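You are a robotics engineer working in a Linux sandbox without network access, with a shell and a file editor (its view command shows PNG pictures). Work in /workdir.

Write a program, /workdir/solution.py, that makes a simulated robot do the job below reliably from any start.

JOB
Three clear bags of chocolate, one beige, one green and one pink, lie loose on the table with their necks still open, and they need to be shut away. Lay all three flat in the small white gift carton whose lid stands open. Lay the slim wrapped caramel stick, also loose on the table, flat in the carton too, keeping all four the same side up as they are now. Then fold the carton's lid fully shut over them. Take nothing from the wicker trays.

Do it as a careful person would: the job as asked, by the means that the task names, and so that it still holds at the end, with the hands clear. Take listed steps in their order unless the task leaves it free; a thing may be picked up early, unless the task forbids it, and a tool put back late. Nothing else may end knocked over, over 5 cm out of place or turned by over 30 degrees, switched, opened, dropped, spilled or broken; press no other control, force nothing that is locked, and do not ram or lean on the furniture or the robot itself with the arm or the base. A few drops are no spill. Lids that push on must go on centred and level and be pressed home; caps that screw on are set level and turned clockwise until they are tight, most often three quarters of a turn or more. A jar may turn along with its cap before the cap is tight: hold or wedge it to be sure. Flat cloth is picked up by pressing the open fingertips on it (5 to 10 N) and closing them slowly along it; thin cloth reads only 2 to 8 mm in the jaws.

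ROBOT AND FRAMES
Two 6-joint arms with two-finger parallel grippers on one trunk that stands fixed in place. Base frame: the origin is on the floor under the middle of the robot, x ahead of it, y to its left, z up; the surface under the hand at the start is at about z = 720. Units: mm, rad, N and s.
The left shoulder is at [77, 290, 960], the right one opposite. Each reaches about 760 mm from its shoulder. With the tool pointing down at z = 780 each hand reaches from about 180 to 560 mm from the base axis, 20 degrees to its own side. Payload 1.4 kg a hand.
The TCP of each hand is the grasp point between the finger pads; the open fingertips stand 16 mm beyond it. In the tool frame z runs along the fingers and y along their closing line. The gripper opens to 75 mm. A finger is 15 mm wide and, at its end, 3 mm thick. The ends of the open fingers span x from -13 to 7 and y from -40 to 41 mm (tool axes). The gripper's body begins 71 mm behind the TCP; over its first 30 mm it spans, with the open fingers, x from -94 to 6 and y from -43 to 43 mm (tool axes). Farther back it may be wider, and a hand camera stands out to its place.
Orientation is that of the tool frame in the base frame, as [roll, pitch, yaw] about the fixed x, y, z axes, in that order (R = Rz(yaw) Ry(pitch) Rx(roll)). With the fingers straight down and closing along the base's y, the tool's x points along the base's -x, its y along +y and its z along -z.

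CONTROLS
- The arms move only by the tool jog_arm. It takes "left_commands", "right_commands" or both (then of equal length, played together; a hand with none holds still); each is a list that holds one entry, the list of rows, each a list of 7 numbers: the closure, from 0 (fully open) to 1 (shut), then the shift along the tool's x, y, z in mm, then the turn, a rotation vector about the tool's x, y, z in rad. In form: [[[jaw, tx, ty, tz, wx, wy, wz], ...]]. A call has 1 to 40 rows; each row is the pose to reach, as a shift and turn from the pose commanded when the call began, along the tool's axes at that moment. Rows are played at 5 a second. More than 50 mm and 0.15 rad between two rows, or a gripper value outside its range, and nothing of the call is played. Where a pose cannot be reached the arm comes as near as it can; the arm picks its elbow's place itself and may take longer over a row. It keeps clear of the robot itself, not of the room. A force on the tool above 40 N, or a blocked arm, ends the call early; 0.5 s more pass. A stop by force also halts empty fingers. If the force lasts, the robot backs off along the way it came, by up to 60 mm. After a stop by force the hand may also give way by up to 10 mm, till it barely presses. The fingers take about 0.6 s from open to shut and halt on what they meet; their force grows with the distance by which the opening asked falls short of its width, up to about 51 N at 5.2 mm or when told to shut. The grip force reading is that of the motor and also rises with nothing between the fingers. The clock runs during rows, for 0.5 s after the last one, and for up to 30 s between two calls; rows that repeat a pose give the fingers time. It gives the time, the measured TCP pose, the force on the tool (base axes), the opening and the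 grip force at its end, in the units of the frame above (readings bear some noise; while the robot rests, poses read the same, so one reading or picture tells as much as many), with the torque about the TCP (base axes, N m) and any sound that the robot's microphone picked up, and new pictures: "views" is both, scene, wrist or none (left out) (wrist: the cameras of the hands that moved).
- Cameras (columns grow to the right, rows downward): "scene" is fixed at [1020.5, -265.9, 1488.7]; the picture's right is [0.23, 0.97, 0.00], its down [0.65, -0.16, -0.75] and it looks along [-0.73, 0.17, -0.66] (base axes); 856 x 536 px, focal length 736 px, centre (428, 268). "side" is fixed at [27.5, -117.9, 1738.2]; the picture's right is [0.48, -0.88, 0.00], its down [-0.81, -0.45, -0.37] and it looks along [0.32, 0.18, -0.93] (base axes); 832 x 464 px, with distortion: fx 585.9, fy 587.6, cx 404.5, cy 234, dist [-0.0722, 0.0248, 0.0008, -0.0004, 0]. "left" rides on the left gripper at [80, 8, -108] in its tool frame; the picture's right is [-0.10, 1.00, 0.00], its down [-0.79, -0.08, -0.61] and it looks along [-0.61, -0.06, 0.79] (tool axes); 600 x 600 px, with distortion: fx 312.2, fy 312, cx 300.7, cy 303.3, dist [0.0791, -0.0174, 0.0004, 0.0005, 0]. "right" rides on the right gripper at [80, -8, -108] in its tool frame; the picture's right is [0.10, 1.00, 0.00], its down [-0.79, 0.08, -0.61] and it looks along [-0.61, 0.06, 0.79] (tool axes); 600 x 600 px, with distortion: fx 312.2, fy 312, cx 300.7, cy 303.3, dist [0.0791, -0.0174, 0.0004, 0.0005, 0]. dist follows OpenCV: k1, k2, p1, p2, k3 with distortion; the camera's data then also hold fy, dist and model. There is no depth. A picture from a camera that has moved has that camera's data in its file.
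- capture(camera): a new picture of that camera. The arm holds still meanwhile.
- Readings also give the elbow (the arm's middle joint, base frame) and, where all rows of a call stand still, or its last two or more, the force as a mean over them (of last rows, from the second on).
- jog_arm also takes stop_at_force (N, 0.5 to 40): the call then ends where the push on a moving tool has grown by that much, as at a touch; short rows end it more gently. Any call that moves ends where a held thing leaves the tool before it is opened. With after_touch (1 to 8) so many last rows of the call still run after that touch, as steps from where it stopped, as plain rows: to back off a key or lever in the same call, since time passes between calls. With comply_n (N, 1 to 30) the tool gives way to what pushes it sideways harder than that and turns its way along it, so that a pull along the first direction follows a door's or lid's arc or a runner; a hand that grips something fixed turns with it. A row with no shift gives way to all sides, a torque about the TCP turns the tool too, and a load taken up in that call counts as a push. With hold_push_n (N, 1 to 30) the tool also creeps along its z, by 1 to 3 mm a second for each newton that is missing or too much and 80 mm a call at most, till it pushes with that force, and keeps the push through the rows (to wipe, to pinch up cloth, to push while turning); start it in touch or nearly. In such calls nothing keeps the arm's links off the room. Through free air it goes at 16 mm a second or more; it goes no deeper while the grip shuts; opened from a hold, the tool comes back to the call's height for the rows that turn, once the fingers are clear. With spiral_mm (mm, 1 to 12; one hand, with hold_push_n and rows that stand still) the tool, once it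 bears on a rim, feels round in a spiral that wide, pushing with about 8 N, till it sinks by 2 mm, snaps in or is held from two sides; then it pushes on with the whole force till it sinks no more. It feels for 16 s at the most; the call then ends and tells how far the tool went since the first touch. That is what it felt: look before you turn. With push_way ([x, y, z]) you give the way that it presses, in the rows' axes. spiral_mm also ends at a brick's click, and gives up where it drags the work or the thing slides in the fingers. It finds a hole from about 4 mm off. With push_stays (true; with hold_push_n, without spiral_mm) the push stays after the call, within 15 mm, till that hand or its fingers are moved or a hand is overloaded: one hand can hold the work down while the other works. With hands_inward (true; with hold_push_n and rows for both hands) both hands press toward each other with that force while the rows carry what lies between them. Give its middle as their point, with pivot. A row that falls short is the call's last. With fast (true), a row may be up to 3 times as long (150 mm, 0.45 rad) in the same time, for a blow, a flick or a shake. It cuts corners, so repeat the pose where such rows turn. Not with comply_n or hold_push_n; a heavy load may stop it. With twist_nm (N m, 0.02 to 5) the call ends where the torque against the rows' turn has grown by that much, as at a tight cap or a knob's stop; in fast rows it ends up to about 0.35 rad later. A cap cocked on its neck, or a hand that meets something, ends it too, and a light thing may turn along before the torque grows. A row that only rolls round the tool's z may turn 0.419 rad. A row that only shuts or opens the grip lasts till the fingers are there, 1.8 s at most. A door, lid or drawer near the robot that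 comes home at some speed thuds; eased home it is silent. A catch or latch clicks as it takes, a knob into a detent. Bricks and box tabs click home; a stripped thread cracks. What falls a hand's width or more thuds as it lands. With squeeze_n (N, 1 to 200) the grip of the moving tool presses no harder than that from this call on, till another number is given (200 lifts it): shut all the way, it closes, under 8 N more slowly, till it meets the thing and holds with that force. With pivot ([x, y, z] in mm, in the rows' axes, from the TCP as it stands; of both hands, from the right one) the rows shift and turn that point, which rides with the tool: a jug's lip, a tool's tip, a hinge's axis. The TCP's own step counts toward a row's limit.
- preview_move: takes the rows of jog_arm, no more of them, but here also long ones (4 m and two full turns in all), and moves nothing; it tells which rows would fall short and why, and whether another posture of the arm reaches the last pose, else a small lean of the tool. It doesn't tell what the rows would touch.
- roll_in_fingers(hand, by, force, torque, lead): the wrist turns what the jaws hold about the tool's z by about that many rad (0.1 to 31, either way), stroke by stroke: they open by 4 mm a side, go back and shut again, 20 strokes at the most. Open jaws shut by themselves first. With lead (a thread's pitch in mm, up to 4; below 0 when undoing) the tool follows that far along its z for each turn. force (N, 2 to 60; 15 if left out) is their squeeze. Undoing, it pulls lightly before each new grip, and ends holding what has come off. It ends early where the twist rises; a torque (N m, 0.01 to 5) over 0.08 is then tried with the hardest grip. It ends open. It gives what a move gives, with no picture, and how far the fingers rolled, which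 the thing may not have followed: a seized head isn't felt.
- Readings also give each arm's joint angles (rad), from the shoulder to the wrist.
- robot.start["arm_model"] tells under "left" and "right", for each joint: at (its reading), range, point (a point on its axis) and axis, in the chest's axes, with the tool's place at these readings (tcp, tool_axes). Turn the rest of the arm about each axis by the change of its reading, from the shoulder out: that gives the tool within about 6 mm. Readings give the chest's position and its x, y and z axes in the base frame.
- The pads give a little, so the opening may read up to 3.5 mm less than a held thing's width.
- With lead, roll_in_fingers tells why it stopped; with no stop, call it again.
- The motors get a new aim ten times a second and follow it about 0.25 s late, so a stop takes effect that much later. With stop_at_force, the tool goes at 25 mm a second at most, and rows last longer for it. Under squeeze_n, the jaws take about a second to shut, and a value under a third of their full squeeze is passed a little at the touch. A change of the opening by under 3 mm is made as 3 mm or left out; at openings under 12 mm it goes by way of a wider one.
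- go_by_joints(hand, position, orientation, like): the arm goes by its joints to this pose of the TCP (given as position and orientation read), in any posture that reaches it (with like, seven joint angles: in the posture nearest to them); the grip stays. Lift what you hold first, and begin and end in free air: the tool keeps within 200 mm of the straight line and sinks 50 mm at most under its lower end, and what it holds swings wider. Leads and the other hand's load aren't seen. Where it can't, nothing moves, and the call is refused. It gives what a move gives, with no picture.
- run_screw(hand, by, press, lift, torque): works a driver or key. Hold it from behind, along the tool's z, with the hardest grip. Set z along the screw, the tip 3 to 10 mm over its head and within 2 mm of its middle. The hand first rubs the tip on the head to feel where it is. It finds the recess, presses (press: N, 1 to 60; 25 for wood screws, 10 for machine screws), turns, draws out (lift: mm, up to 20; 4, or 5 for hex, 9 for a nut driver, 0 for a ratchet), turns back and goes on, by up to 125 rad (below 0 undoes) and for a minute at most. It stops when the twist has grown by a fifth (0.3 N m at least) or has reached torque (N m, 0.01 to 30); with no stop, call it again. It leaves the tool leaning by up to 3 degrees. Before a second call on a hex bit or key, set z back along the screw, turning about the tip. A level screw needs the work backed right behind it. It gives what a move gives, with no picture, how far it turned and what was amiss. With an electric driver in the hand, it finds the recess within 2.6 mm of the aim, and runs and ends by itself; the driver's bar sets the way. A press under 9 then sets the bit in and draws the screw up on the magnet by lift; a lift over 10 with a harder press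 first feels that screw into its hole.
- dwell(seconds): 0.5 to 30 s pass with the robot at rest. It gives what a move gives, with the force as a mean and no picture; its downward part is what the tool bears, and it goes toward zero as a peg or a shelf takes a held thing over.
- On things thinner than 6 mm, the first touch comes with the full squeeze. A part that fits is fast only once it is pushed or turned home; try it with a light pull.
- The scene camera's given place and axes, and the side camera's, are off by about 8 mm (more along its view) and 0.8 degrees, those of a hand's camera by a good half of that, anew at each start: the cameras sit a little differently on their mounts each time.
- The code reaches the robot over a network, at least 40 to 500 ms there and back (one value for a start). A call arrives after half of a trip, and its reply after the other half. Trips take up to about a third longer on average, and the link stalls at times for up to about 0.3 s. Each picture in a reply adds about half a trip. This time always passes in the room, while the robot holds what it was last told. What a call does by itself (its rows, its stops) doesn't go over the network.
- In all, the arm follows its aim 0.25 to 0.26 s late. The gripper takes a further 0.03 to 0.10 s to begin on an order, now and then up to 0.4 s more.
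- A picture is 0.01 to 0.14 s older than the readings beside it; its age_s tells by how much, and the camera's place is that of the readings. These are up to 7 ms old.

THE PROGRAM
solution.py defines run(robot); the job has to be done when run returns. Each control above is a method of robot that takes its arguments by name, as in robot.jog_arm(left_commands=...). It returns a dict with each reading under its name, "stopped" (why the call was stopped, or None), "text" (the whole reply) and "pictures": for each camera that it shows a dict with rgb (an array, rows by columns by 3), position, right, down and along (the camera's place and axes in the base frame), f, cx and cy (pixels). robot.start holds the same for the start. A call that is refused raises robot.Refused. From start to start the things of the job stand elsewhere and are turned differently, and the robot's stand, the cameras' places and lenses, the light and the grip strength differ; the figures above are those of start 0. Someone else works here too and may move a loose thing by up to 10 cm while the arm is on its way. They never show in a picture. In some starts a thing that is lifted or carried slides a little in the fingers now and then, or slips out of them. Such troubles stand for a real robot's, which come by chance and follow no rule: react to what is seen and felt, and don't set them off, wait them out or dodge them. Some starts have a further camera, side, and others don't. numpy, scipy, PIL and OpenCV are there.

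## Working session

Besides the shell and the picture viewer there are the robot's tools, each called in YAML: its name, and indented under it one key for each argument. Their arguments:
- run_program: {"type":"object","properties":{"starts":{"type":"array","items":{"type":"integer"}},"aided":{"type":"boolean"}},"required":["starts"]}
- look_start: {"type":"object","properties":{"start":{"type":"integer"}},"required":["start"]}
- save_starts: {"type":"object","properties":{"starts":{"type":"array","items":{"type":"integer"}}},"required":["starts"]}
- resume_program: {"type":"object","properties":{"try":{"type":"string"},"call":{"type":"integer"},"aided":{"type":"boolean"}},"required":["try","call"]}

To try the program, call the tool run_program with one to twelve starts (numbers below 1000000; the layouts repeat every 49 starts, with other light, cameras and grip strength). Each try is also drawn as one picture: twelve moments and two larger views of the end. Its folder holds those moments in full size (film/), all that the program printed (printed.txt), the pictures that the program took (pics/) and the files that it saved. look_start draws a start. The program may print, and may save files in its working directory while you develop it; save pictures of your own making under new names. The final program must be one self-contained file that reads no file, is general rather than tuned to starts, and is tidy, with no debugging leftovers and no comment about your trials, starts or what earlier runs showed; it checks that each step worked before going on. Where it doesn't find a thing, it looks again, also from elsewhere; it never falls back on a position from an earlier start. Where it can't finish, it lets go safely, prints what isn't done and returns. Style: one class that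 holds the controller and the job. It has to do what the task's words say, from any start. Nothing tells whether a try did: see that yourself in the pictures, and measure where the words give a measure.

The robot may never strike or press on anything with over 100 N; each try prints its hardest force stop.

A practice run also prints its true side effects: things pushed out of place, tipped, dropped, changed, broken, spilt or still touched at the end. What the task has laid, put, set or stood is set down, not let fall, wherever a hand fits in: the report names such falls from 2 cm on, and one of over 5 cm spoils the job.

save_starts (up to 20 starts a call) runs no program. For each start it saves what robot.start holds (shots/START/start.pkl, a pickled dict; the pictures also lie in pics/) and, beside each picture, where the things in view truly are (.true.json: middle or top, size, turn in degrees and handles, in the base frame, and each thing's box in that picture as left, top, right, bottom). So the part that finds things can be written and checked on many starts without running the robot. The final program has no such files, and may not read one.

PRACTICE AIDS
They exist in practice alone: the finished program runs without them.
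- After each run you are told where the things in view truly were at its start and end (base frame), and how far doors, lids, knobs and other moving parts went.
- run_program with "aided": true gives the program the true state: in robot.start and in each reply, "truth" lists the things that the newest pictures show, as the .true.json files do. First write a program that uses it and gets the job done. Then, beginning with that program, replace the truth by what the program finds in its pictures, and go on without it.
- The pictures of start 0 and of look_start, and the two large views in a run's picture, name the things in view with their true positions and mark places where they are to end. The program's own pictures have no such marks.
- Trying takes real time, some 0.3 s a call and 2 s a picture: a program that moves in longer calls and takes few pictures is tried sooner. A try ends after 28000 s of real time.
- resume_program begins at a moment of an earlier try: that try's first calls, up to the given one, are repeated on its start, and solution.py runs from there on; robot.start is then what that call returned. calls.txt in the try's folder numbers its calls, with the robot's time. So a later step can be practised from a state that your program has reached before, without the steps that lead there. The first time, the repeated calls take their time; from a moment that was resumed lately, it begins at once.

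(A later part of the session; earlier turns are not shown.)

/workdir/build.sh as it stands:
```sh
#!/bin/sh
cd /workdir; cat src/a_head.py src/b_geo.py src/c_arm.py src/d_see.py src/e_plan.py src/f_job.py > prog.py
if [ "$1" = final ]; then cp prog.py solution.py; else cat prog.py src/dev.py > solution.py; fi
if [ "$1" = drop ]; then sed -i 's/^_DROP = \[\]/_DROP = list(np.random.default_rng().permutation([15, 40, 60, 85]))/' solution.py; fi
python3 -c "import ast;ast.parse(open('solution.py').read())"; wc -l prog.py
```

run_program:
  starts: [67,116,126,121,58,66]
  aided: true

```text
start 67: the program ran to its end; ended at 554 s after 240 calls; force stops 0; side effects: none; picture: runs/022_start67/film.png
truly, at the start (base frame, mm): filled almond bag middle [241.0, -142.0, 724.0], turned 88.0 degrees; gift carton top [322.0, -20.0, 722.0], turned -109.0 degrees; filled matcha bag middle [218.0, -238.0, 724.0], turned -66.0 degrees; filled strawberry bag middle [267.0, 191.0, 724.0], turned -42.0 degrees; spare caramel slim stick middle [422.0, 85.0, 723.0], turned -90.0 degrees; gift carton lid middle [295.0, -100.0, 810.0], turned to 120.1 degrees (shut 0.0, open 150.0); gift carton middle [322.0, -20.0, 739.0], turned -109.0 degrees; paper cup middle [626.0, 21.0, 759.0], turned -94.0 degrees; paper cup middle [599.0, -77.0, 759.0], turned -94.0 degrees; blueberry name card middle [557.0, -332.0, 734.0], turned -96.0 degrees; berry cake middle [277.0, -500.0, 760.0], turned -94.0 degrees; lemon cake middle [372.0, -502.0, 762.0], turned -94.0 degrees; lemon cake middle [402.0, -504.0, 764.0], turned -94.0 degrees; blueberry chocolate bar middle [607.0, -340.0, 755.0], turned -100.0 degrees; caramel name card middle [551.0, -400.0, 734.0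], turned -96.0 degrees; blueberry chocolate bar middle [627.0, -346.0, 756.0], turned -101.0 degrees
truly, at the end (base frame, mm): filled almond bag middle [333.0, 16.0, 745.0], turned 69.0 degrees; gift carton top [332.0, 13.0, 722.0], turned -111.0 degrees; filled matcha bag middle [333.0, 15.0, 737.0], turned 69.0 degrees; filled strawberry bag middle [333.0, 12.0, 728.0], turned -110.0 degrees; spare caramel slim stick middle [334.0, 11.0, 753.0], turned -111.0 degrees; gift carton lid middle [334.0, 17.0, 759.0], turned to -0.0 degrees (shut 0.0, open 150.0); lemon cake middle [343.0, -501.0, 762.0], turned -94.0 degrees; lemon cake middle [372.0, -502.0, 762.0], turned -94.0 degrees; berry cake middle [306.0, -502.0, 759.0], turned -94.0 degrees; berry cake middle [277.0, -500.0, 760.0], turned -94.0 degrees; lemon cake middle [402.0, -504.0, 764.0], turned -94.0 degrees; white cake middle [341.0, -556.0, 762.0], turned -94.0 degrees; white cake middle [373.0, -556.0, 764.0], turned -94.0 degrees; blueberry name card middle [557.0, -332.0, 734.0], turned -96.0 degrees; pistachio cake middle [309.0, -559.0, 761.0], turned -95.0 degrees; cake menu card middle [240.0, -543.0, 757.0], turned -94.0 degrees
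truly, parts that move: gift carton lid turns from 0 (shut) to 150 (open) degrees: 120.1 at the start, -0 to 120.8 on the way, -0 at the end; spray bottle trigger turns from 0 (shut) to 20 (open) degrees: -0 at the start, -0 to -0 on the way, -0 at the end
The job is done.

start 116: the program ran to its end; ended at 662 s after 278 calls; force stops 0; side effects: none; picture: runs/022_start116/film.png
truly, at the start (base frame, mm): filled almond bag middle [241.0, -142.0, 724.0], turned 88.0 degrees; gift carton top [322.0, -20.0, 722.0], turned -109.0 degrees; filled matcha bag middle [218.0, -238.0, 724.0], turned -66.0 degrees; filled strawberry bag middle [267.0, 191.0, 724.0], turned -42.0 degrees; spare caramel slim stick middle [422.0, 85.0, 723.0], turned -90.0 degrees; gift carton lid middle [295.0, -100.0, 810.0], turned to 120.1 degrees (shut 0.0, open 150.0); gift carton middle [322.0, -20.0, 739.0], turned -109.0 degrees; paper cup middle [599.0, -77.0, 759.0], turned -94.0 degrees; blueberry name card middle [557.0, -332.0, 734.0], turned -96.0 degrees; berry cake middle [277.0, -500.0, 760.0], turned -94.0 degrees; lemon cake middle [343.0, -501.0, 762.0], turned -94.0 degrees; berry cake middle [306.0, -502.0, 759.0], turned -94.0 degrees; lemon cake middle [372.0, -502.0, 762.0], turned -94.0 degrees; lemon cake middle [402.0, -504.0, 764.0], turned -94.0 degrees; blueberry chocolate bar middle [607.0, -340.0, 755.0], turned -100.0 degrees
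truly, at the end (base frame, mm): filled almond bag middle [336.0, 15.0, 745.0], turned 75.0 degrees; gift carton top [334.0, 13.0, 722.0], turned -106.0 degrees; filled matcha bag middle [337.0, 10.0, 737.0], turned -106.0 degrees; filled strawberry bag middle [337.0, 11.0, 728.0], turned -107.0 degrees; spare caramel slim stick middle [336.0, 11.0, 753.0], turned -107.0 degrees; gift carton lid middle [335.0, 16.0, 759.0], turned to -0.0 degrees (shut 0.0, open 150.0); lemon cake middle [343.0, -501.0, 762.0], turned -94.0 degrees; lemon cake middle [372.0, -502.0, 762.0], turned -94.0 degrees; berry cake middle [306.0, -502.0, 759.0], turned -94.0 degrees; berry cake middle [277.0, -500.0, 760.0], turned -94.0 degrees; lemon cake middle [402.0, -504.0, 764.0], turned -94.0 degrees; white cake middle [341.0, -556.0, 762.0], turned -94.0 degrees; white cake middle [373.0, -556.0, 764.0], turned -94.0 degrees; blueberry name card middle [557.0, -332.0, 734.0], turned -96.0 degrees; pistachio cake middle [309.0, -559.0, 761.0], turned -95.0 degrees; cake menu card middle [240.0, -543.0, 757.0], turned -94.0 degrees
truly, parts that move: gift carton lid turns from 0 (shut) to 150 (open) degrees: 120.1 at the start, -0 to 120.7 on the way, -0 at the end; spray bottle trigger turns from 0 (shut) to 20 (open) degrees: -0 at the start, -0 to -0 on the way, -0 at the end
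Setback: the right arm was stopped: stopped in row 7 (right hand): the held thing left the tool; the commanded pose is now the measured one.
The job is done.

start 126: the program ran to its end; ended at 512 s after 210 calls; force stops 0; side effects: none; picture: runs/022_start126/film.png
truly, at the start (base frame, mm): filled almond bag middle [250.0, 8.0, 724.0], turned 78.0 degrees; gift carton top [322.0, 154.0, 722.0], turned -90.0 degrees; filled matcha bag middle [245.0, -166.0, 724.0], turned -6.0 degrees; filled strawberry bag middle [221.0, 333.0, 724.0], turned -70.0 degrees; spare caramel slim stick middle [558.0, 359.0, 723.0], turned 82.0 degrees; gift carton lid middle [323.0, 70.0, 810.0], turned to 120.1 degrees (shut 0.0, open 150.0); gift carton middle [322.0, 154.0, 739.0], turned -90.0 degrees; sponge middle [524.0, 470.0, 736.0]; spray bottle trigger middle [649.0, 502.0, 945.0], turned to -0.0 degrees (shut 0.0, open 20.0)
truly, at the end (base frame, mm): filled almond bag middle [319.0, 157.0, 737.0], turned 90.0 degrees; gift carton top [322.0, 154.0, 722.0], turned -90.0 degrees; filled matcha bag middle [325.0, 158.0, 728.0], turned 91.0 degrees; filled strawberry bag middle [320.0, 158.0, 745.0], turned -90.0 degrees; spare caramel slim stick middle [319.0, 156.0, 753.0], turned 89.0 degrees; gift carton lid middle [322.0, 157.0, 759.0], turned to -0.0 degrees (shut 0.0, open 150.0); berry cake middle [361.0, -429.0, 760.0], turned -83.0 degrees; berry cake middle [390.0, -425.0, 759.0], turned -84.0 degrees; lemon cake middle [426.0, -418.0, 762.0], turned -84.0 degrees; lemon cake middle [455.0, -413.0, 762.0], turned -84.0 degrees; gift carton middle [322.0, 154.0, 739.0], turned -90.0 degrees; cake menu card middle [332.0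, -477.0, 757.0], turned -84.0 degrees; lemon cake middle [484.0, -409.0, 764.0], turned -84.0 degrees; pistachio cake middle [374.0, -484.0, 761.0], turned -84.0 degrees; pistachio cake middle [403.0, -480.0, 761.0], turned -84.0 degrees; white cake middle [434.0, -472.0, 762.0], turned -84.0 degrees
truly, parts that move: gift carton lid turns from 0 (shut) to 150 (open) degrees: 120.1 at the start, -0 to 120.4 on the way, -0 at the end; spray bottle trigger turns from 0 (shut) to 20 (open) degrees: -0 at the start, -0 to -0 on the way, -0 at the end
Setback: the bag is not where it was seen.
The job is done.

start 121: the program ran to its end; ended at 528 s after 243 calls; force stops 0; side effects: none; picture: runs/022_start121/film.png
truly, at the start (base frame, mm): filled almond bag middle [213.0, -49.0, 724.0], turned 19.0 degrees; gift carton top [445.0, 61.0, 722.0], turned -100.0 degrees; filled matcha bag middle [327.0, -93.0, 724.0], turned 176.0 degrees; filled strawberry bag middle [222.0, 248.0, 724.0], turned 49.0 degrees; spare caramel slim stick middle [566.0, 355.0, 723.0], turned 126.0 degrees; gift carton lid middle [431.0, -22.0, 810.0], turned to 120.1 degrees (shut 0.0, open 150.0); gift carton middle [445.0, 61.0, 739.0], turned -100.0 degrees; sponge middle [566.0, 473.0, 736.0]; berry cake middle [329.0, -409.0, 760.0], turned -88.0 degrees; berry cake middle [359.0, -408.0, 759.0], turned -89.0 degrees; lemon cake middle [395.0, -404.0, 762.0], turned -88.0 degrees; lemon cake middle [424.0, -401.0, 762.0], turned -89.0 degrees
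truly, at the end (base frame, mm): filled almond bag middle [451.0, 54.0, 745.0], turned 82.0 degrees; gift carton top [445.0, 62.0, 722.0], turned -100.0 degrees; filled matcha bag middle [445.0, 58.0, 728.0], turned -100.0 degrees; filled strawberry bag middle [447.0, 58.0, 737.0], turned 79.0 degrees; spare caramel slim stick middle [448.0, 55.0, 753.0], turned 80.0 degrees; gift carton lid middle [446.0, 65.0, 759.0], turned to -0.0 degrees (shut 0.0, open 150.0); berry cake middle [329.0, -409.0, 760.0], turned -88.0 degrees; berry cake middle [359.0, -408.0, 759.0], turned -89.0 degrees; lemon cake middle [395.0, -404.0, 762.0], turned -88.0 degrees; lemon cake middle [424.0, -401.0, 762.0], turned -89.0 degrees; lemon cake middle [454.0, -400.0, 764.0], turned -89.0 degrees; cake menu card middle [296.0, -455.0, 757.0], turned -89.0 degrees; pistachio cake middle [338.0, -465.0, 761.0], turned -89.0 degrees; pistachio cake middle [367.0, -465.0, 761.0], turned -89.0 degrees; white cake middle [398.0, -458.0, 762.0], turned -89.0 degrees; white cake middle [430.0, -455.0, 764.0], turned -89.0 degrees
truly, parts that move: gift carton lid turns from 0 (shut) to 150 (open) degrees: 120.1 at the start, -0 to 120.6 on the way, -0 at the end; spray bottle trigger turns from 0 (shut) to 20 (open) degrees: -0 at the start, -0 to -0 on the way, -0 at the end
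Setback: the bag is not where it was seen.
The job is done.

start 58: the program ran to its end; ended at 589 s after 221 calls; force stops 0; side effects: none; picture: runs/022_start58/film.png
truly, at the start (base frame, mm): filled almond bag middle [239.0, -106.0, 724.0], turned -50.0 degrees; gift carton top [449.0, 12.0, 722.0], turned -180.0 degrees; filled matcha bag middle [381.0, -294.0, 724.0], turned 85.0 degrees; filled strawberry bag middle [387.0, 196.0, 724.0], turned 45.0 degrees; spare caramel slim stick middle [616.0, 170.0, 723.0], turned -77.0 degrees; gift carton lid middle [365.0, 11.0, 810.0], turned to 120.1 degrees (shut 0.0, open 150.0); gift carton middle [449.0, 12.0, 739.0], turned -180.0 degrees; berry cake middle [275.0, -441.0, 760.0], turned -94.0 degrees; berry cake middle [304.0, -443.0, 759.0], turned -95.0 degrees; lemon cake middle [341.0, -443.0, 762.0], turned -94.0 degrees; lemon cake middle [370.0, -443.0, 762.0], turned -95.0 degrees; lemon cake middle [400.0, -445.0, 764.0], turned -95.0 degrees; blueberry name card middle [557.0, -275.0, 734.0], turned -97.0 degrees; sponge middle [602.0, 411.0, 736.0]; cake menu card middle [237.0, -483.0, 757.0], turned -95.0 degrees; caramel name card middle [550.0, -343.0, 734.0], turned -97.0 degrees
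truly, at the end (base frame, mm): filled almond bag middle [443.0, 11.0, 745.0], turned 2.0 degrees; gift carton top [449.0, 12.0, 722.0], turned -180.0 degrees; filled matcha bag middle [447.0, 13.0, 737.0], turned 180.0 degrees; filled strawberry bag middle [450.0, 12.0, 728.0], turned -1.0 degrees; spare caramel slim stick middle [446.0, 4.0, 753.0], turned -180.0 degrees; gift carton lid middle [452.0, 12.0, 759.0], turned to -0.0 degrees (shut 0.0, open 150.0); lemon cake middle [341.0, -443.0, 762.0], turned -94.0 degrees; lemon cake middle [370.0, -443.0, 762.0], turned -95.0 degrees; berry cake middle [304.0, -443.0, 759.0], turned -95.0 degrees; berry cake middle [275.0, -441.0, 760.0], turned -94.0 degrees; lemon cake middle [400.0, -445.0, 764.0], turned -95.0 degrees; white cake middle [339.0, -497.0, 762.0], turned -95.0 degrees; white cake middle [371.0, -497.0, 764.0], turned -95.0 degrees; pistachio cake middle [307.0, -500.0, 761.0], turned -95.0 degrees; white cake middle [402.0, -499.0, 768.0], turned -95.0 degrees; pistachio cake middle [277.0, -498.0, 761.0], turned -95.0 degrees
truly, parts that move: gift carton lid turns from 0 (shut) to 150 (open) degrees: 120.1 at the start, -0 to 120.7 on the way, -0 at the end; spray bottle trigger turns from 0 (shut) to 20 (open) degrees: -0 at the start, -0 to -0 on the way, -0 at the end
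The job is done.

start 66: the program ran to its end; ended at 454 s after 192 calls; force stops 0; side effects: none; picture: runs/022_start66/film.png
truly, at the start (base frame, mm): filled almond bag middle [284.0, -179.0, 724.0], turned -84.0 degrees; gift carton top [357.0, 36.0, 722.0], turned 156.0 degrees; filled matcha bag middle [510.0, -154.0, 724.0], turned 178.0 degrees; filled strawberry bag middle [437.0, 201.0, 724.0], turned 80.0 degrees; spare caramel slim stick middle [630.0, 71.0, 723.0], turned -142.0 degrees; gift carton lid middle [281.0, 70.0, 810.0], turned to 120.1 degrees (shut 0.0, open 150.0); gift carton middle [357.0, 36.0, 739.0], turned 156.0 degrees; berry cake middle [364.0, -413.0, 760.0], turned -87.0 degrees; berry cake middle [394.0, -412.0, 759.0], turned -88.0 degrees; lemon cake middle [430.0, -406.0, 762.0], turned -87.0 degrees; lemon cake middle [459.0, -403.0, 762.0], turned -88.0 degrees; lemon cake middle [489.0, -402.0, 764.0], turned -87.0 degrees; cake menu card middle [332.0, -460.0, 757.0], turned -88.0 degrees; pistachio cake middle [374.0, -469.0, 761.0], turned -88.0 degrees; blueberry name card middle [623.0, -213.0, 734.0], turned -90.0 degrees; pistachio cake middle [403.0, -468.0, 761.0], turned -88.0 degrees
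truly, at the end (base frame, mm): filled almond bag middle [355.0, 34.0, 745.0], turned -23.0 degrees; gift carton top [358.0, 36.0, 722.0], turned 156.0 degrees; filled matcha bag middle [357.0, 37.0, 728.0], turned 157.0 degrees; filled strawberry bag middle [355.0, 37.0, 737.0], turned -24.0 degrees; spare caramel slim stick middle [357.0, 33.0, 753.0], turned 155.0 degrees; gift carton lid middle [361.0, 35.0, 759.0], turned to -0.0 degrees (shut 0.0, open 150.0); berry cake middle [364.0, -413.0, 760.0], turned -87.0 degrees; berry cake middle [394.0, -412.0, 759.0], turned -88.0 degrees; lemon cake middle [430.0, -406.0, 762.0], turned -87.0 degrees; lemon cake middle [459.0, -403.0, 762.0], turned -88.0 degrees; cake menu card middle [332.0, -460.0, 757.0], turned -88.0 degrees; pistachio cake middle [374.0, -469.0, 761.0], turned -88.0 degrees; pistachio cake middle [403.0, -468.0, 761.0], turned -88.0 degrees; lemon cake middle [489.0, -402.0, 764.0], turned -87.0 degrees; white cake middle [434.0, -461.0, 762.0], turned -88.0 degrees; white cake middle [466.0, -457.0, 764.0], turned -87.0 degrees
truly, parts that move: gift carton lid turns from 0 (shut) to 150 (open) degrees: 120.1 at the start, -0 to 120.6 on the way, -0 at the end; spray bottle trigger turns from 0 (shut) to 20 (open) degrees: -0 at the start, -0 to -0 on the way, -0 at the end
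The job is done.
```

```bash
cd /workdir && rm -rf runs/*/pics; rm -rf src_v4; cp -r src src_v4; ./build.sh final; grep -n "truth\|pickle\|open(" solution.py; python3 -m pyflakes solution.py 2>&1 | head
```

```text
1469 prog.py
python3.13: No module named pyflakes
```

run_program:
  starts: [30,31,32,33,34,35]

```text
start 30: the program ran to its end; ended at 557 s after 236 calls; force stops 0; side effects: none; picture: runs/023_start30/film.png
truly, at the start (base frame, mm): filled almond bag middle [524.0, -11.0, 724.0], turned 104.0 degrees; gift carton top [299.0, 80.0, 722.0], turned -166.0 degrees; filled matcha bag middle [283.0, -97.0, 724.0], turned 110.0 degrees; filled strawberry bag middle [282.0, 283.0, 724.0], turned -55.0 degrees; spare caramel slim stick middle [422.0, 303.0, 723.0], turned -103.0 degrees; gift carton lid middle [217.0, 60.0, 810.0], turned to 120.1 degrees (shut 0.0, open 150.0); berry cake middle [396.0, -425.0, 760.0], turned -85.0 degrees; cake menu card middle [366.0, -472.0, 757.0], turned -85.0 degrees; berry cake middle [425.0, -422.0, 759.0], turned -85.0 degrees; pistachio cake middle [408.0, -480.0, 761.0], turned -85.0 degrees; pistachio cake middle [437.0, -477.0, 761.0], turned -86.0 degrees; lemon cake middle [461.0, -415.0, 762.0], turned -85.0 degrees; white cake middle [468.0, -469.0, 762.0], turned -85.0 degrees; lemon cake middle [490.0, -411.0, 762.0], turned -85.0 degrees; tart menu card middle [375.0, -571.0, 749.0], turned -86.0 degrees; dark cake middle [451.0, -529.0, 757.0], turned -84.0 degrees
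truly, at the end (base frame, mm): filled almond bag middle [324.0, 88.0, 737.0], turned -159.0 degrees; gift carton top [332.0, 86.0, 722.0], turned -159.0 degrees; filled matcha bag middle [329.0, 85.0, 728.0], turned -159.0 degrees; filled strawberry bag middle [326.0, 83.0, 745.0], turned -160.0 degrees; spare caramel slim stick middle [330.0, 80.0, 753.0], turned -158.0 degrees; gift carton lid middle [335.0, 87.0, 759.0], turned to -0.0 degrees (shut 0.0, open 150.0); berry cake middle [396.0, -425.0, 760.0], turned -85.0 degrees; berry cake middle [425.0, -422.0, 759.0], turned -85.0 degrees; lemon cake middle [461.0, -415.0, 762.0], turned -85.0 degrees; cake menu card middle [366.0, -472.0, 757.0], turned -85.0 degrees; lemon cake middle [490.0, -411.0, 762.0], turned -85.0 degrees; pistachio cake middle [408.0, -480.0, 761.0], turned -85.0 degrees; pistachio cake middle [437.0, -477.0, 761.0], turned -86.0 degrees; lemon cake middle [520.0, -408.0, 764.0], turned -85.0 degrees; white cake middle [468.0, -469.0, 762.0], turned -85.0 degrees; white cake middle [500.0, -464.0, 764.0], turned -85.0 degrees
truly, parts that move: gift carton lid turns from 0 (shut) to 150 (open) degrees: 120.1 at the start, -0 to 120.8 on the way, -0 at the end; spray bottle trigger turns from 0 (shut) to 20 (open) degrees: -0 at the start, -0 to -0 on the way, -0 at the end
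Setback: the bag is not where it was seen.
The job is done.

start 31: the program ran to its end; ended at 470 s after 200 calls; force stops 0; side effects: none; picture: runs/023_start31/film.png
truly, at the start (base frame, mm): filled almond bag middle [377.0, -137.0, 724.0], turned -121.0 degrees; gift carton top [349.0, 23.0, 722.0], turned 164.0 degrees; filled matcha bag middle [233.0, -237.0, 724.0], turned 25.0 degrees; filled strawberry bag middle [290.0, 274.0, 724.0], turned -154.0 degrees; spare caramel slim stick middle [574.0, 149.0, 723.0], turned 155.0 degrees; gift carton lid middle [268.0, 45.0, 810.0], turned to 120.1 degrees (shut 0.0, open 150.0); gift carton middle [349.0, 23.0, 739.0], turned 164.0 degrees; blueberry name card middle [558.0, -281.0, 734.0], turned -97.0 degrees; lemon cake middle [340.0, -446.0, 762.0], turned -95.0 degrees; berry cake middle [274.0, -444.0, 760.0], turned -95.0 degrees; berry cake middle [304.0, -446.0, 759.0], turned -95.0 degrees; lemon cake middle [369.0, -447.0, 762.0], turned -95.0 degrees; blueberry chocolate bar middle [608.0, -289.0, 755.0], turned -101.0 degrees; lemon cake middle [399.0, -449.0, 764.0], turned -95.0 degrees; caramel name card middle [550.0, -348.0, 734.0], turned -97.0 degrees; blueberry chocolate bar middle [628.0, -296.0, 756.0], turned -102.0 degrees
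truly, at the end (base frame, mm): filled almond bag middle [347.0, 22.0, 728.0], turned -15.0 degrees; gift carton top [349.0, 23.0, 722.0], turned 164.0 degrees; filled matcha bag middle [344.0, 25.0, 745.0], turned 162.0 degrees; filled strawberry bag middle [343.0, 25.0, 737.0], turned 161.0 degrees; spare caramel slim stick middle [345.0, 18.0, 753.0], turned 164.0 degrees; gift carton lid middle [352.0, 22.0, 759.0], turned to -0.0 degrees (shut 0.0, open 150.0); lemon cake middle [340.0, -446.0, 762.0], turned -95.0 degrees; lemon cake middle [369.0, -447.0, 762.0], turned -95.0 degrees; berry cake middle [304.0, -446.0, 759.0], turned -95.0 degrees; berry cake middle [274.0, -444.0, 760.0], turned -95.0 degrees; lemon cake middle [399.0, -449.0, 764.0], turned -95.0 degrees; white cake middle [337.0, -500.0, 762.0], turned -95.0 degrees; white cake middle [369.0, -501.0, 764.0], turned -95.0 degrees; pistachio cake middle [305.0, -503.0, 761.0], turned -96.0 degrees; white cake middle [400.0, -503.0, 768.0], turned -95.0 degrees; pistachio cake middle [276.0, -500.0, 761.0], turned -95.0 degrees
truly, parts that move: gift carton lid turns from 0 (shut) to 150 (open) degrees: 120.1 at the start, -0 to 120.6 on the way, -0 at the end; spray bottle trigger turns from 0 (shut) to 20 (open) degrees: -0 at the start, -0 to -0 on the way, -0 at the end
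The job is done.

start 32: the program ran to its end; ended at 507 s after 203 calls; force stops 0; side effects: none; picture: runs/023_start32/film.png
truly, at the start (base frame, mm): filled almond bag middle [319.0, -89.0, 724.0], turned 95.0 degrees; gift carton top [304.0, 22.0, 722.0], turned 88.0 degrees; filled matcha bag middle [353.0, -238.0, 724.0], turned 76.0 degrees; filled strawberry bag middle [362.0, 173.0, 724.0], turned -171.0 degrees; spare caramel slim stick middle [504.0, 282.0, 723.0], turned 168.0 degrees; gift carton lid middle [307.0, 106.0, 810.0], turned to 120.1 degrees (shut 0.0, open 150.0); gift carton middle [304.0, 22.0, 739.0], turned 88.0 degrees; berry cake middle [371.0, -459.0, 760.0], turned -85.0 degrees; berry cake middle [401.0, -457.0, 759.0], turned -86.0 degrees; lemon cake middle [437.0, -450.0, 762.0], turned -85.0 degrees; blueberry name card middle [623.0, -251.0, 734.0], turned -88.0 degrees; lemon cake middle [465.0, -446.0, 762.0], turned -86.0 degrees; lemon cake middle [495.0, -444.0, 764.0], turned -86.0 degrees; paper cup middle [663.0, 11.0, 759.0], turned -85.0 degrees; blueberry chocolate bar middle [674.0, -251.0, 755.0], turned -92.0 degrees; caramel name card middle [627.0, -319.0, 734.0], turned -88.0 degrees
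truly, at the end (base frame, mm): filled almond bag middle [303.0, 22.0, 737.0], turned -92.0 degrees; gift carton top [304.0, 21.0, 722.0], turned 88.0 degrees; filled matcha bag middle [301.0, 23.0, 728.0], turned 88.0 degrees; filled strawberry bag middle [302.0, 25.0, 745.0], turned 86.0 degrees; spare caramel slim stick middle [307.0, 24.0, 753.0], turned -92.0 degrees; gift carton lid middle [303.0, 18.0, 759.0], turned to -0.0 degrees (shut 0.0, open 150.0); berry cake middle [371.0, -459.0, 760.0], turned -85.0 degrees; berry cake middle [401.0, -457.0, 759.0], turned -86.0 degrees; lemon cake middle [437.0, -450.0, 762.0], turned -85.0 degrees; lemon cake middle [465.0, -446.0, 762.0], turned -86.0 degrees; cake menu card middle [341.0, -507.0, 757.0], turned -86.0 degrees; lemon cake middle [495.0, -444.0, 764.0], turned -86.0 degrees; pistachio cake middle [382.0, -515.0, 761.0], turned -86.0 degrees; pistachio cake middle [412.0, -512.0, 761.0], turned -86.0 degrees; white cake middle [474.0, -500.0, 764.0], turned -86.0 degrees; white cake middle [506.0, -497.0, 768.0], turned -86.0 degrees
truly, parts that move: gift carton lid turns from 0 (shut) to 150 (open) degrees: 120.1 at the start, -0 to 120.6 on the way, -0 at the end; spray bottle trigger turns from 0 (shut) to 20 (open) degrees: -0 at the start, -0 to -0 on the way, -0 at the end
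The job is done.

start 33: the program ran to its end; ended at 421 s after 195 calls; force stops 0; side effects: none; picture: runs/023_start33/film.png
truly, at the start (base frame, mm): filled almond bag middle [294.0, -125.0, 724.0], turned -141.0 degrees; gift carton top [449.0, -34.0, 722.0], turned -87.0 degrees; filled matcha bag middle [285.0, -268.0, 724.0], turned 77.0 degrees; filled strawberry bag middle [448.0, 215.0, 724.0], turned -77.0 degrees; spare caramel slim stick middle [438.0, 119.0, 723.0], turned -72.0 degrees; gift carton lid middle [453.0, -118.0, 810.0], turned to 120.1 degrees (shut 0.0, open 150.0); gift carton middle [449.0, -34.0, 739.0], turned -87.0 degrees; berry cake middle [363.0, -433.0, 760.0], turned -85.0 degrees; berry cake middle [392.0, -431.0, 759.0], turned -86.0 degrees; lemon cake middle [428.0, -425.0, 762.0], turned -86.0 degrees; lemon cake middle [457.0, -421.0, 762.0], turned -86.0 degrees; lemon cake middle [487.0, -418.0, 764.0], turned -86.0 degrees; cake menu card middle [332.0, -481.0, 757.0], turned -86.0 degrees; blueberry name card middle [616.0, -226.0, 734.0], turned -88.0 degrees; pistachio cake middle [374.0, -489.0, 761.0], turned -86.0 degrees; white cake middle [434.0, -479.0, 762.0], turned -86.0 degrees
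truly, at the end (base frame, mm): filled almond bag middle [449.0, -35.0, 728.0], turned 93.0 degrees; gift carton top [449.0, -34.0, 722.0], turned -87.0 degrees; filled matcha bag middle [450.0, -31.0, 745.0], turned 91.0 degrees; filled strawberry bag middle [451.0, -31.0, 737.0], turned -89.0 degrees; spare caramel slim stick middle [451.0, -33.0, 753.0], turned -87.0 degrees; gift carton lid middle [448.0, -30.0, 759.0], turned to -0.0 degrees (shut 0.0, open 150.0); berry cake middle [363.0, -433.0, 760.0], turned -85.0 degrees; berry cake middle [392.0, -431.0, 759.0], turned -86.0 degrees; lemon cake middle [428.0, -425.0, 762.0], turned -86.0 degrees; lemon cake middle [457.0, -421.0, 762.0], turned -86.0 degrees; cake menu card middle [332.0, -481.0, 757.0], turned -86.0 degrees; lemon cake middle [487.0, -418.0, 764.0], turned -86.0 degrees; pistachio cake middle [374.0, -489.0, 761.0], turned -86.0 degrees; pistachio cake middle [404.0, -487.0, 761.0], turned -86.0 degrees; white cake middle [434.0, -479.0, 762.0], turned -86.0 degrees; white cake middle [466.0, -474.0, 764.0], turned -86.0 degrees
truly, parts that move: gift carton lid turns from 0 (shut) to 150 (open) degrees: 120.1 at the start, -0 to 120.6 on the way, -0 at the end; spray bottle trigger turns from 0 (shut) to 20 (open) degrees: -0 at the start, -0 to -0 on the way, -0 at the end
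The job is done.

start 34: the program ran to its end; ended at 462 s after 199 calls; force stops 0; side effects: none; picture: runs/023_start34/film.png
truly, at the start (base frame, mm): filled almond bag middle [377.0, -131.0, 724.0], turned 98.0 degrees; gift carton top [343.0, 3.0, 722.0], turned 169.0 degrees; filled matcha bag middle [444.0, -295.0, 724.0], turned 121.0 degrees; filled strawberry bag middle [255.0, 307.0, 724.0], turned -84.0 degrees; spare caramel slim stick middle [607.0, 281.0, 723.0], turned 116.0 degrees; gift carton lid middle [261.0, 20.0, 810.0], turned to 120.1 degrees (shut 0.0, open 150.0); gift carton middle [343.0, 3.0, 739.0], turned 169.0 degrees; berry cake middle [398.0, -449.0, 760.0], turned -83.0 degrees; berry cake middle [428.0, -446.0, 759.0], turned -84.0 degrees; lemon cake middle [463.0, -438.0, 762.0], turned -83.0 degrees; lemon cake middle [492.0, -433.0, 762.0], turned -84.0 degrees; blueberry name card middle [643.0, -233.0, 734.0], turned -86.0 degrees; lemon cake middle [522.0, -429.0, 764.0], turned -84.0 degrees; cake menu card middle [370.0, -498.0, 757.0], turned -84.0 degrees; caramel name card middle [649.0, -300.0, 734.0], turned -86.0 degrees; pistachio cake middle [411.0, -504.0, 761.0], turned -84.0 degrees
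truly, at the end (base frame, mm): filled almond bag middle [343.0, 5.0, 737.0], turned 168.0 degrees; gift carton top [343.0, 3.0, 722.0], turned 168.0 degrees; filled matcha bag middle [343.0, 4.0, 728.0], turned 169.0 degrees; filled strawberry bag middle [341.0, 2.0, 745.0], turned 168.0 degrees; spare caramel slim stick middle [343.0, 12.0, 753.0], turned -11.0 degrees; gift carton lid middle [346.0, 3.0, 759.0], turned to -0.0 degrees (shut 0.0, open 150.0); berry cake middle [398.0, -449.0, 760.0], turned -83.0 degrees; berry cake middle [428.0, -446.0, 759.0], turned -84.0 degrees; lemon cake middle [463.0, -438.0, 762.0], turned -83.0 degrees; cake menu card middle [370.0, -498.0, 757.0], turned -84.0 degrees; lemon cake middle [492.0, -433.0, 762.0], turned -84.0 degrees; pistachio cake middle [411.0, -504.0, 761.0], turned -84.0 degrees; lemon cake middle [522.0, -429.0, 764.0], turned -84.0 degrees; pistachio cake middle [441.0, -501.0, 761.0], turned -84.0 degrees; white cake middle [471.0, -492.0, 762.0], turned -84.0 degrees; white cake middle [503.0, -486.0, 764.0], turned -84.0 degrees
truly, parts that move: gift carton lid turns from 0 (shut) to 150 (open) degrees: 120.1 at the start, -0 to 120.7 on the way, -0 at the end; spray bottle trigger turns from 0 (shut) to 20 (open) degrees: -0 at the start, -0 to -0 on the way, -0 at the end
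The job is done.

start 35: the program ran to its end; ended at 537 s after 224 calls; force stops 0; side effects: none; picture: runs/023_start35/film.png
truly, at the start (base frame, mm): filled almond bag middle [272.0, -149.0, 724.0], turned 105.0 degrees; gift carton top [341.0, -9.0, 722.0], turned -99.0 degrees; filled matcha bag middle [428.0, -170.0, 724.0], turned -19.0 degrees; filled strawberry bag middle [350.0, 153.0, 724.0], turned 140.0 degrees; spare caramel slim stick middle [510.0, 23.0, 723.0], turned -159.0 degrees; gift carton lid middle [328.0, -92.0, 810.0], turned to 120.1 degrees (shut 0.0, open 150.0); gift carton middle [341.0, -9.0, 739.0], turned -99.0 degrees; blueberry name card middle [559.0, -260.0, 734.0], turned -93.0 degrees; lemon cake middle [355.0, -441.0, 762.0], turned -91.0 degrees; lemon cake middle [384.0, -440.0, 762.0], turned -91.0 degrees; lemon cake middle [413.0, -440.0, 764.0], turned -91.0 degrees; berry cake middle [318.0, -444.0, 759.0], turned -91.0 degrees; berry cake middle [288.0, -444.0, 760.0], turned -91.0 degrees; caramel name card middle [556.0, -328.0, 734.0], turned -93.0 degrees; blueberry chocolate bar middle [610.0, -265.0, 755.0], turned -97.0 degrees; blueberry chocolate bar middle [630.0, -270.0, 756.0], turned -98.0 degrees
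truly, at the end (base frame, mm): filled almond bag middle [354.0, 15.0, 745.0], turned -105.0 degrees; gift carton top [346.0, 19.0, 722.0], turned -100.0 degrees; filled matcha bag middle [358.0, 18.0, 737.0], turned 80.0 degrees; filled strawberry bag middle [343.0, 23.0, 728.0], turned -101.0 degrees; spare caramel slim stick middle [348.0, 16.0, 753.0], turned -102.0 degrees; gift carton lid middle [347.0, 22.0, 759.0], turned to -0.0 degrees (shut 0.0, open 150.0); lemon cake middle [355.0, -441.0, 762.0], turned -91.0 degrees; lemon cake middle [384.0, -440.0, 762.0], turned -91.0 degrees; berry cake middle [318.0, -444.0, 759.0], turned -91.0 degrees; berry cake middle [288.0, -444.0, 760.0], turned -91.0 degrees; lemon cake middle [413.0, -440.0, 764.0], turned -91.0 degrees; white cake middle [356.0, -495.0, 762.0], turned -91.0 degrees; white cake middle [388.0, -494.0, 764.0], turned -91.0 degrees; pistachio cake middle [324.0, -500.0, 761.0], turned -91.0 degrees; pistachio cake middle [294.0, -500.0, 761.0], turned -91.0 degrees; white cake middle [419.0, -494.0, 768.0], turned -91.0 degrees
truly, parts that move: gift carton lid turns from 0 (shut) to 150 (open) degrees: 120.1 at the start, -0 to 120.9 on the way, -0 at the end; spray bottle trigger turns from 0 (shut) to 20 (open) degrees: -0 at the start, -0 to -0 on the way, -0 at the end
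The job is done.
```

View /workdir/runs/023_start35/film.png

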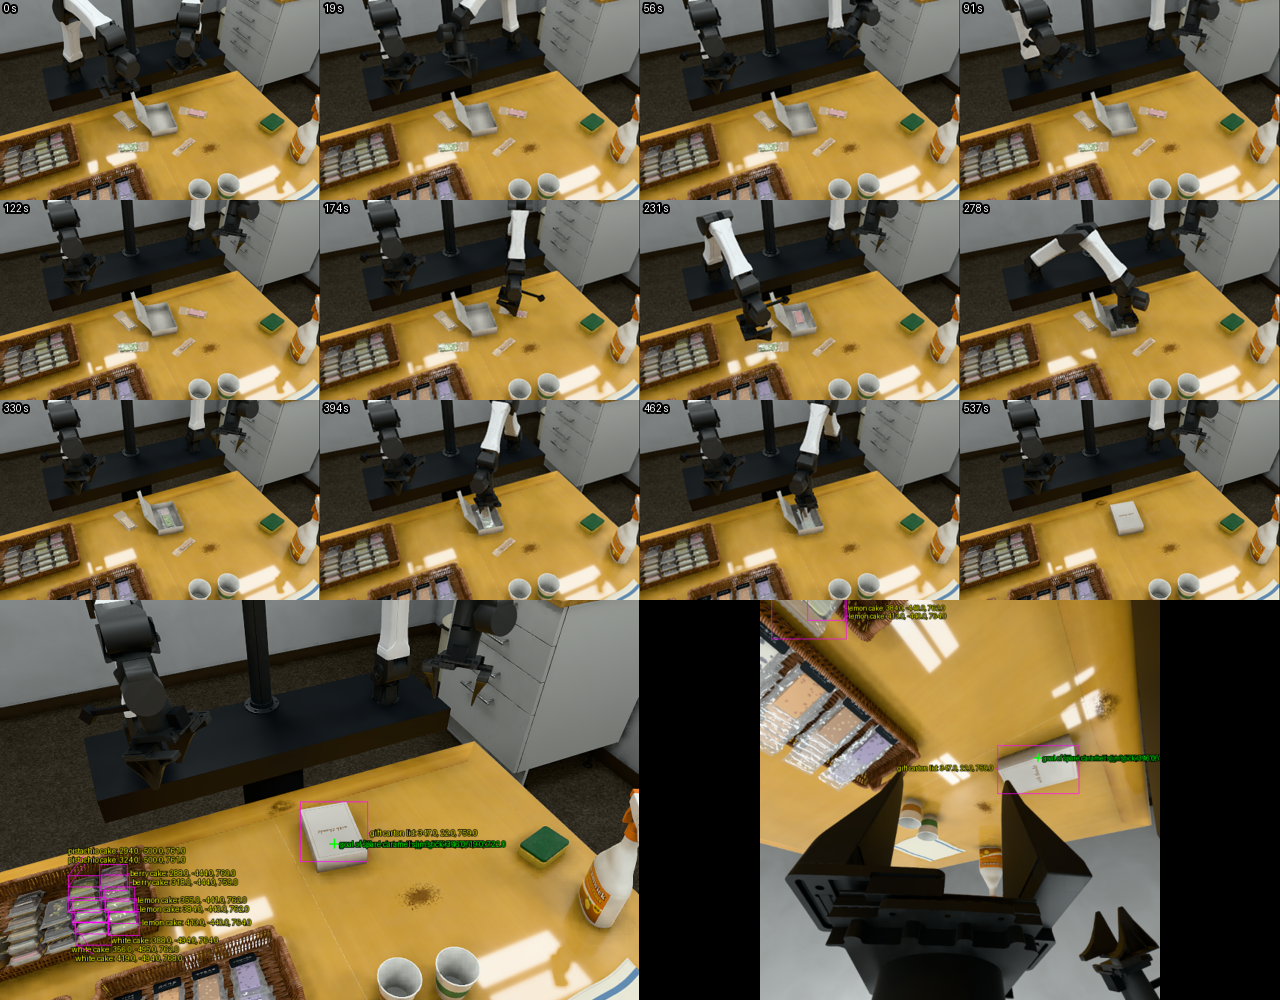

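```bash
cd /workdir && rm -rf runs/*/pics; df -h . | tail -1
```

```text
/dev/vda        252G  2.9G   79G   4% /
```

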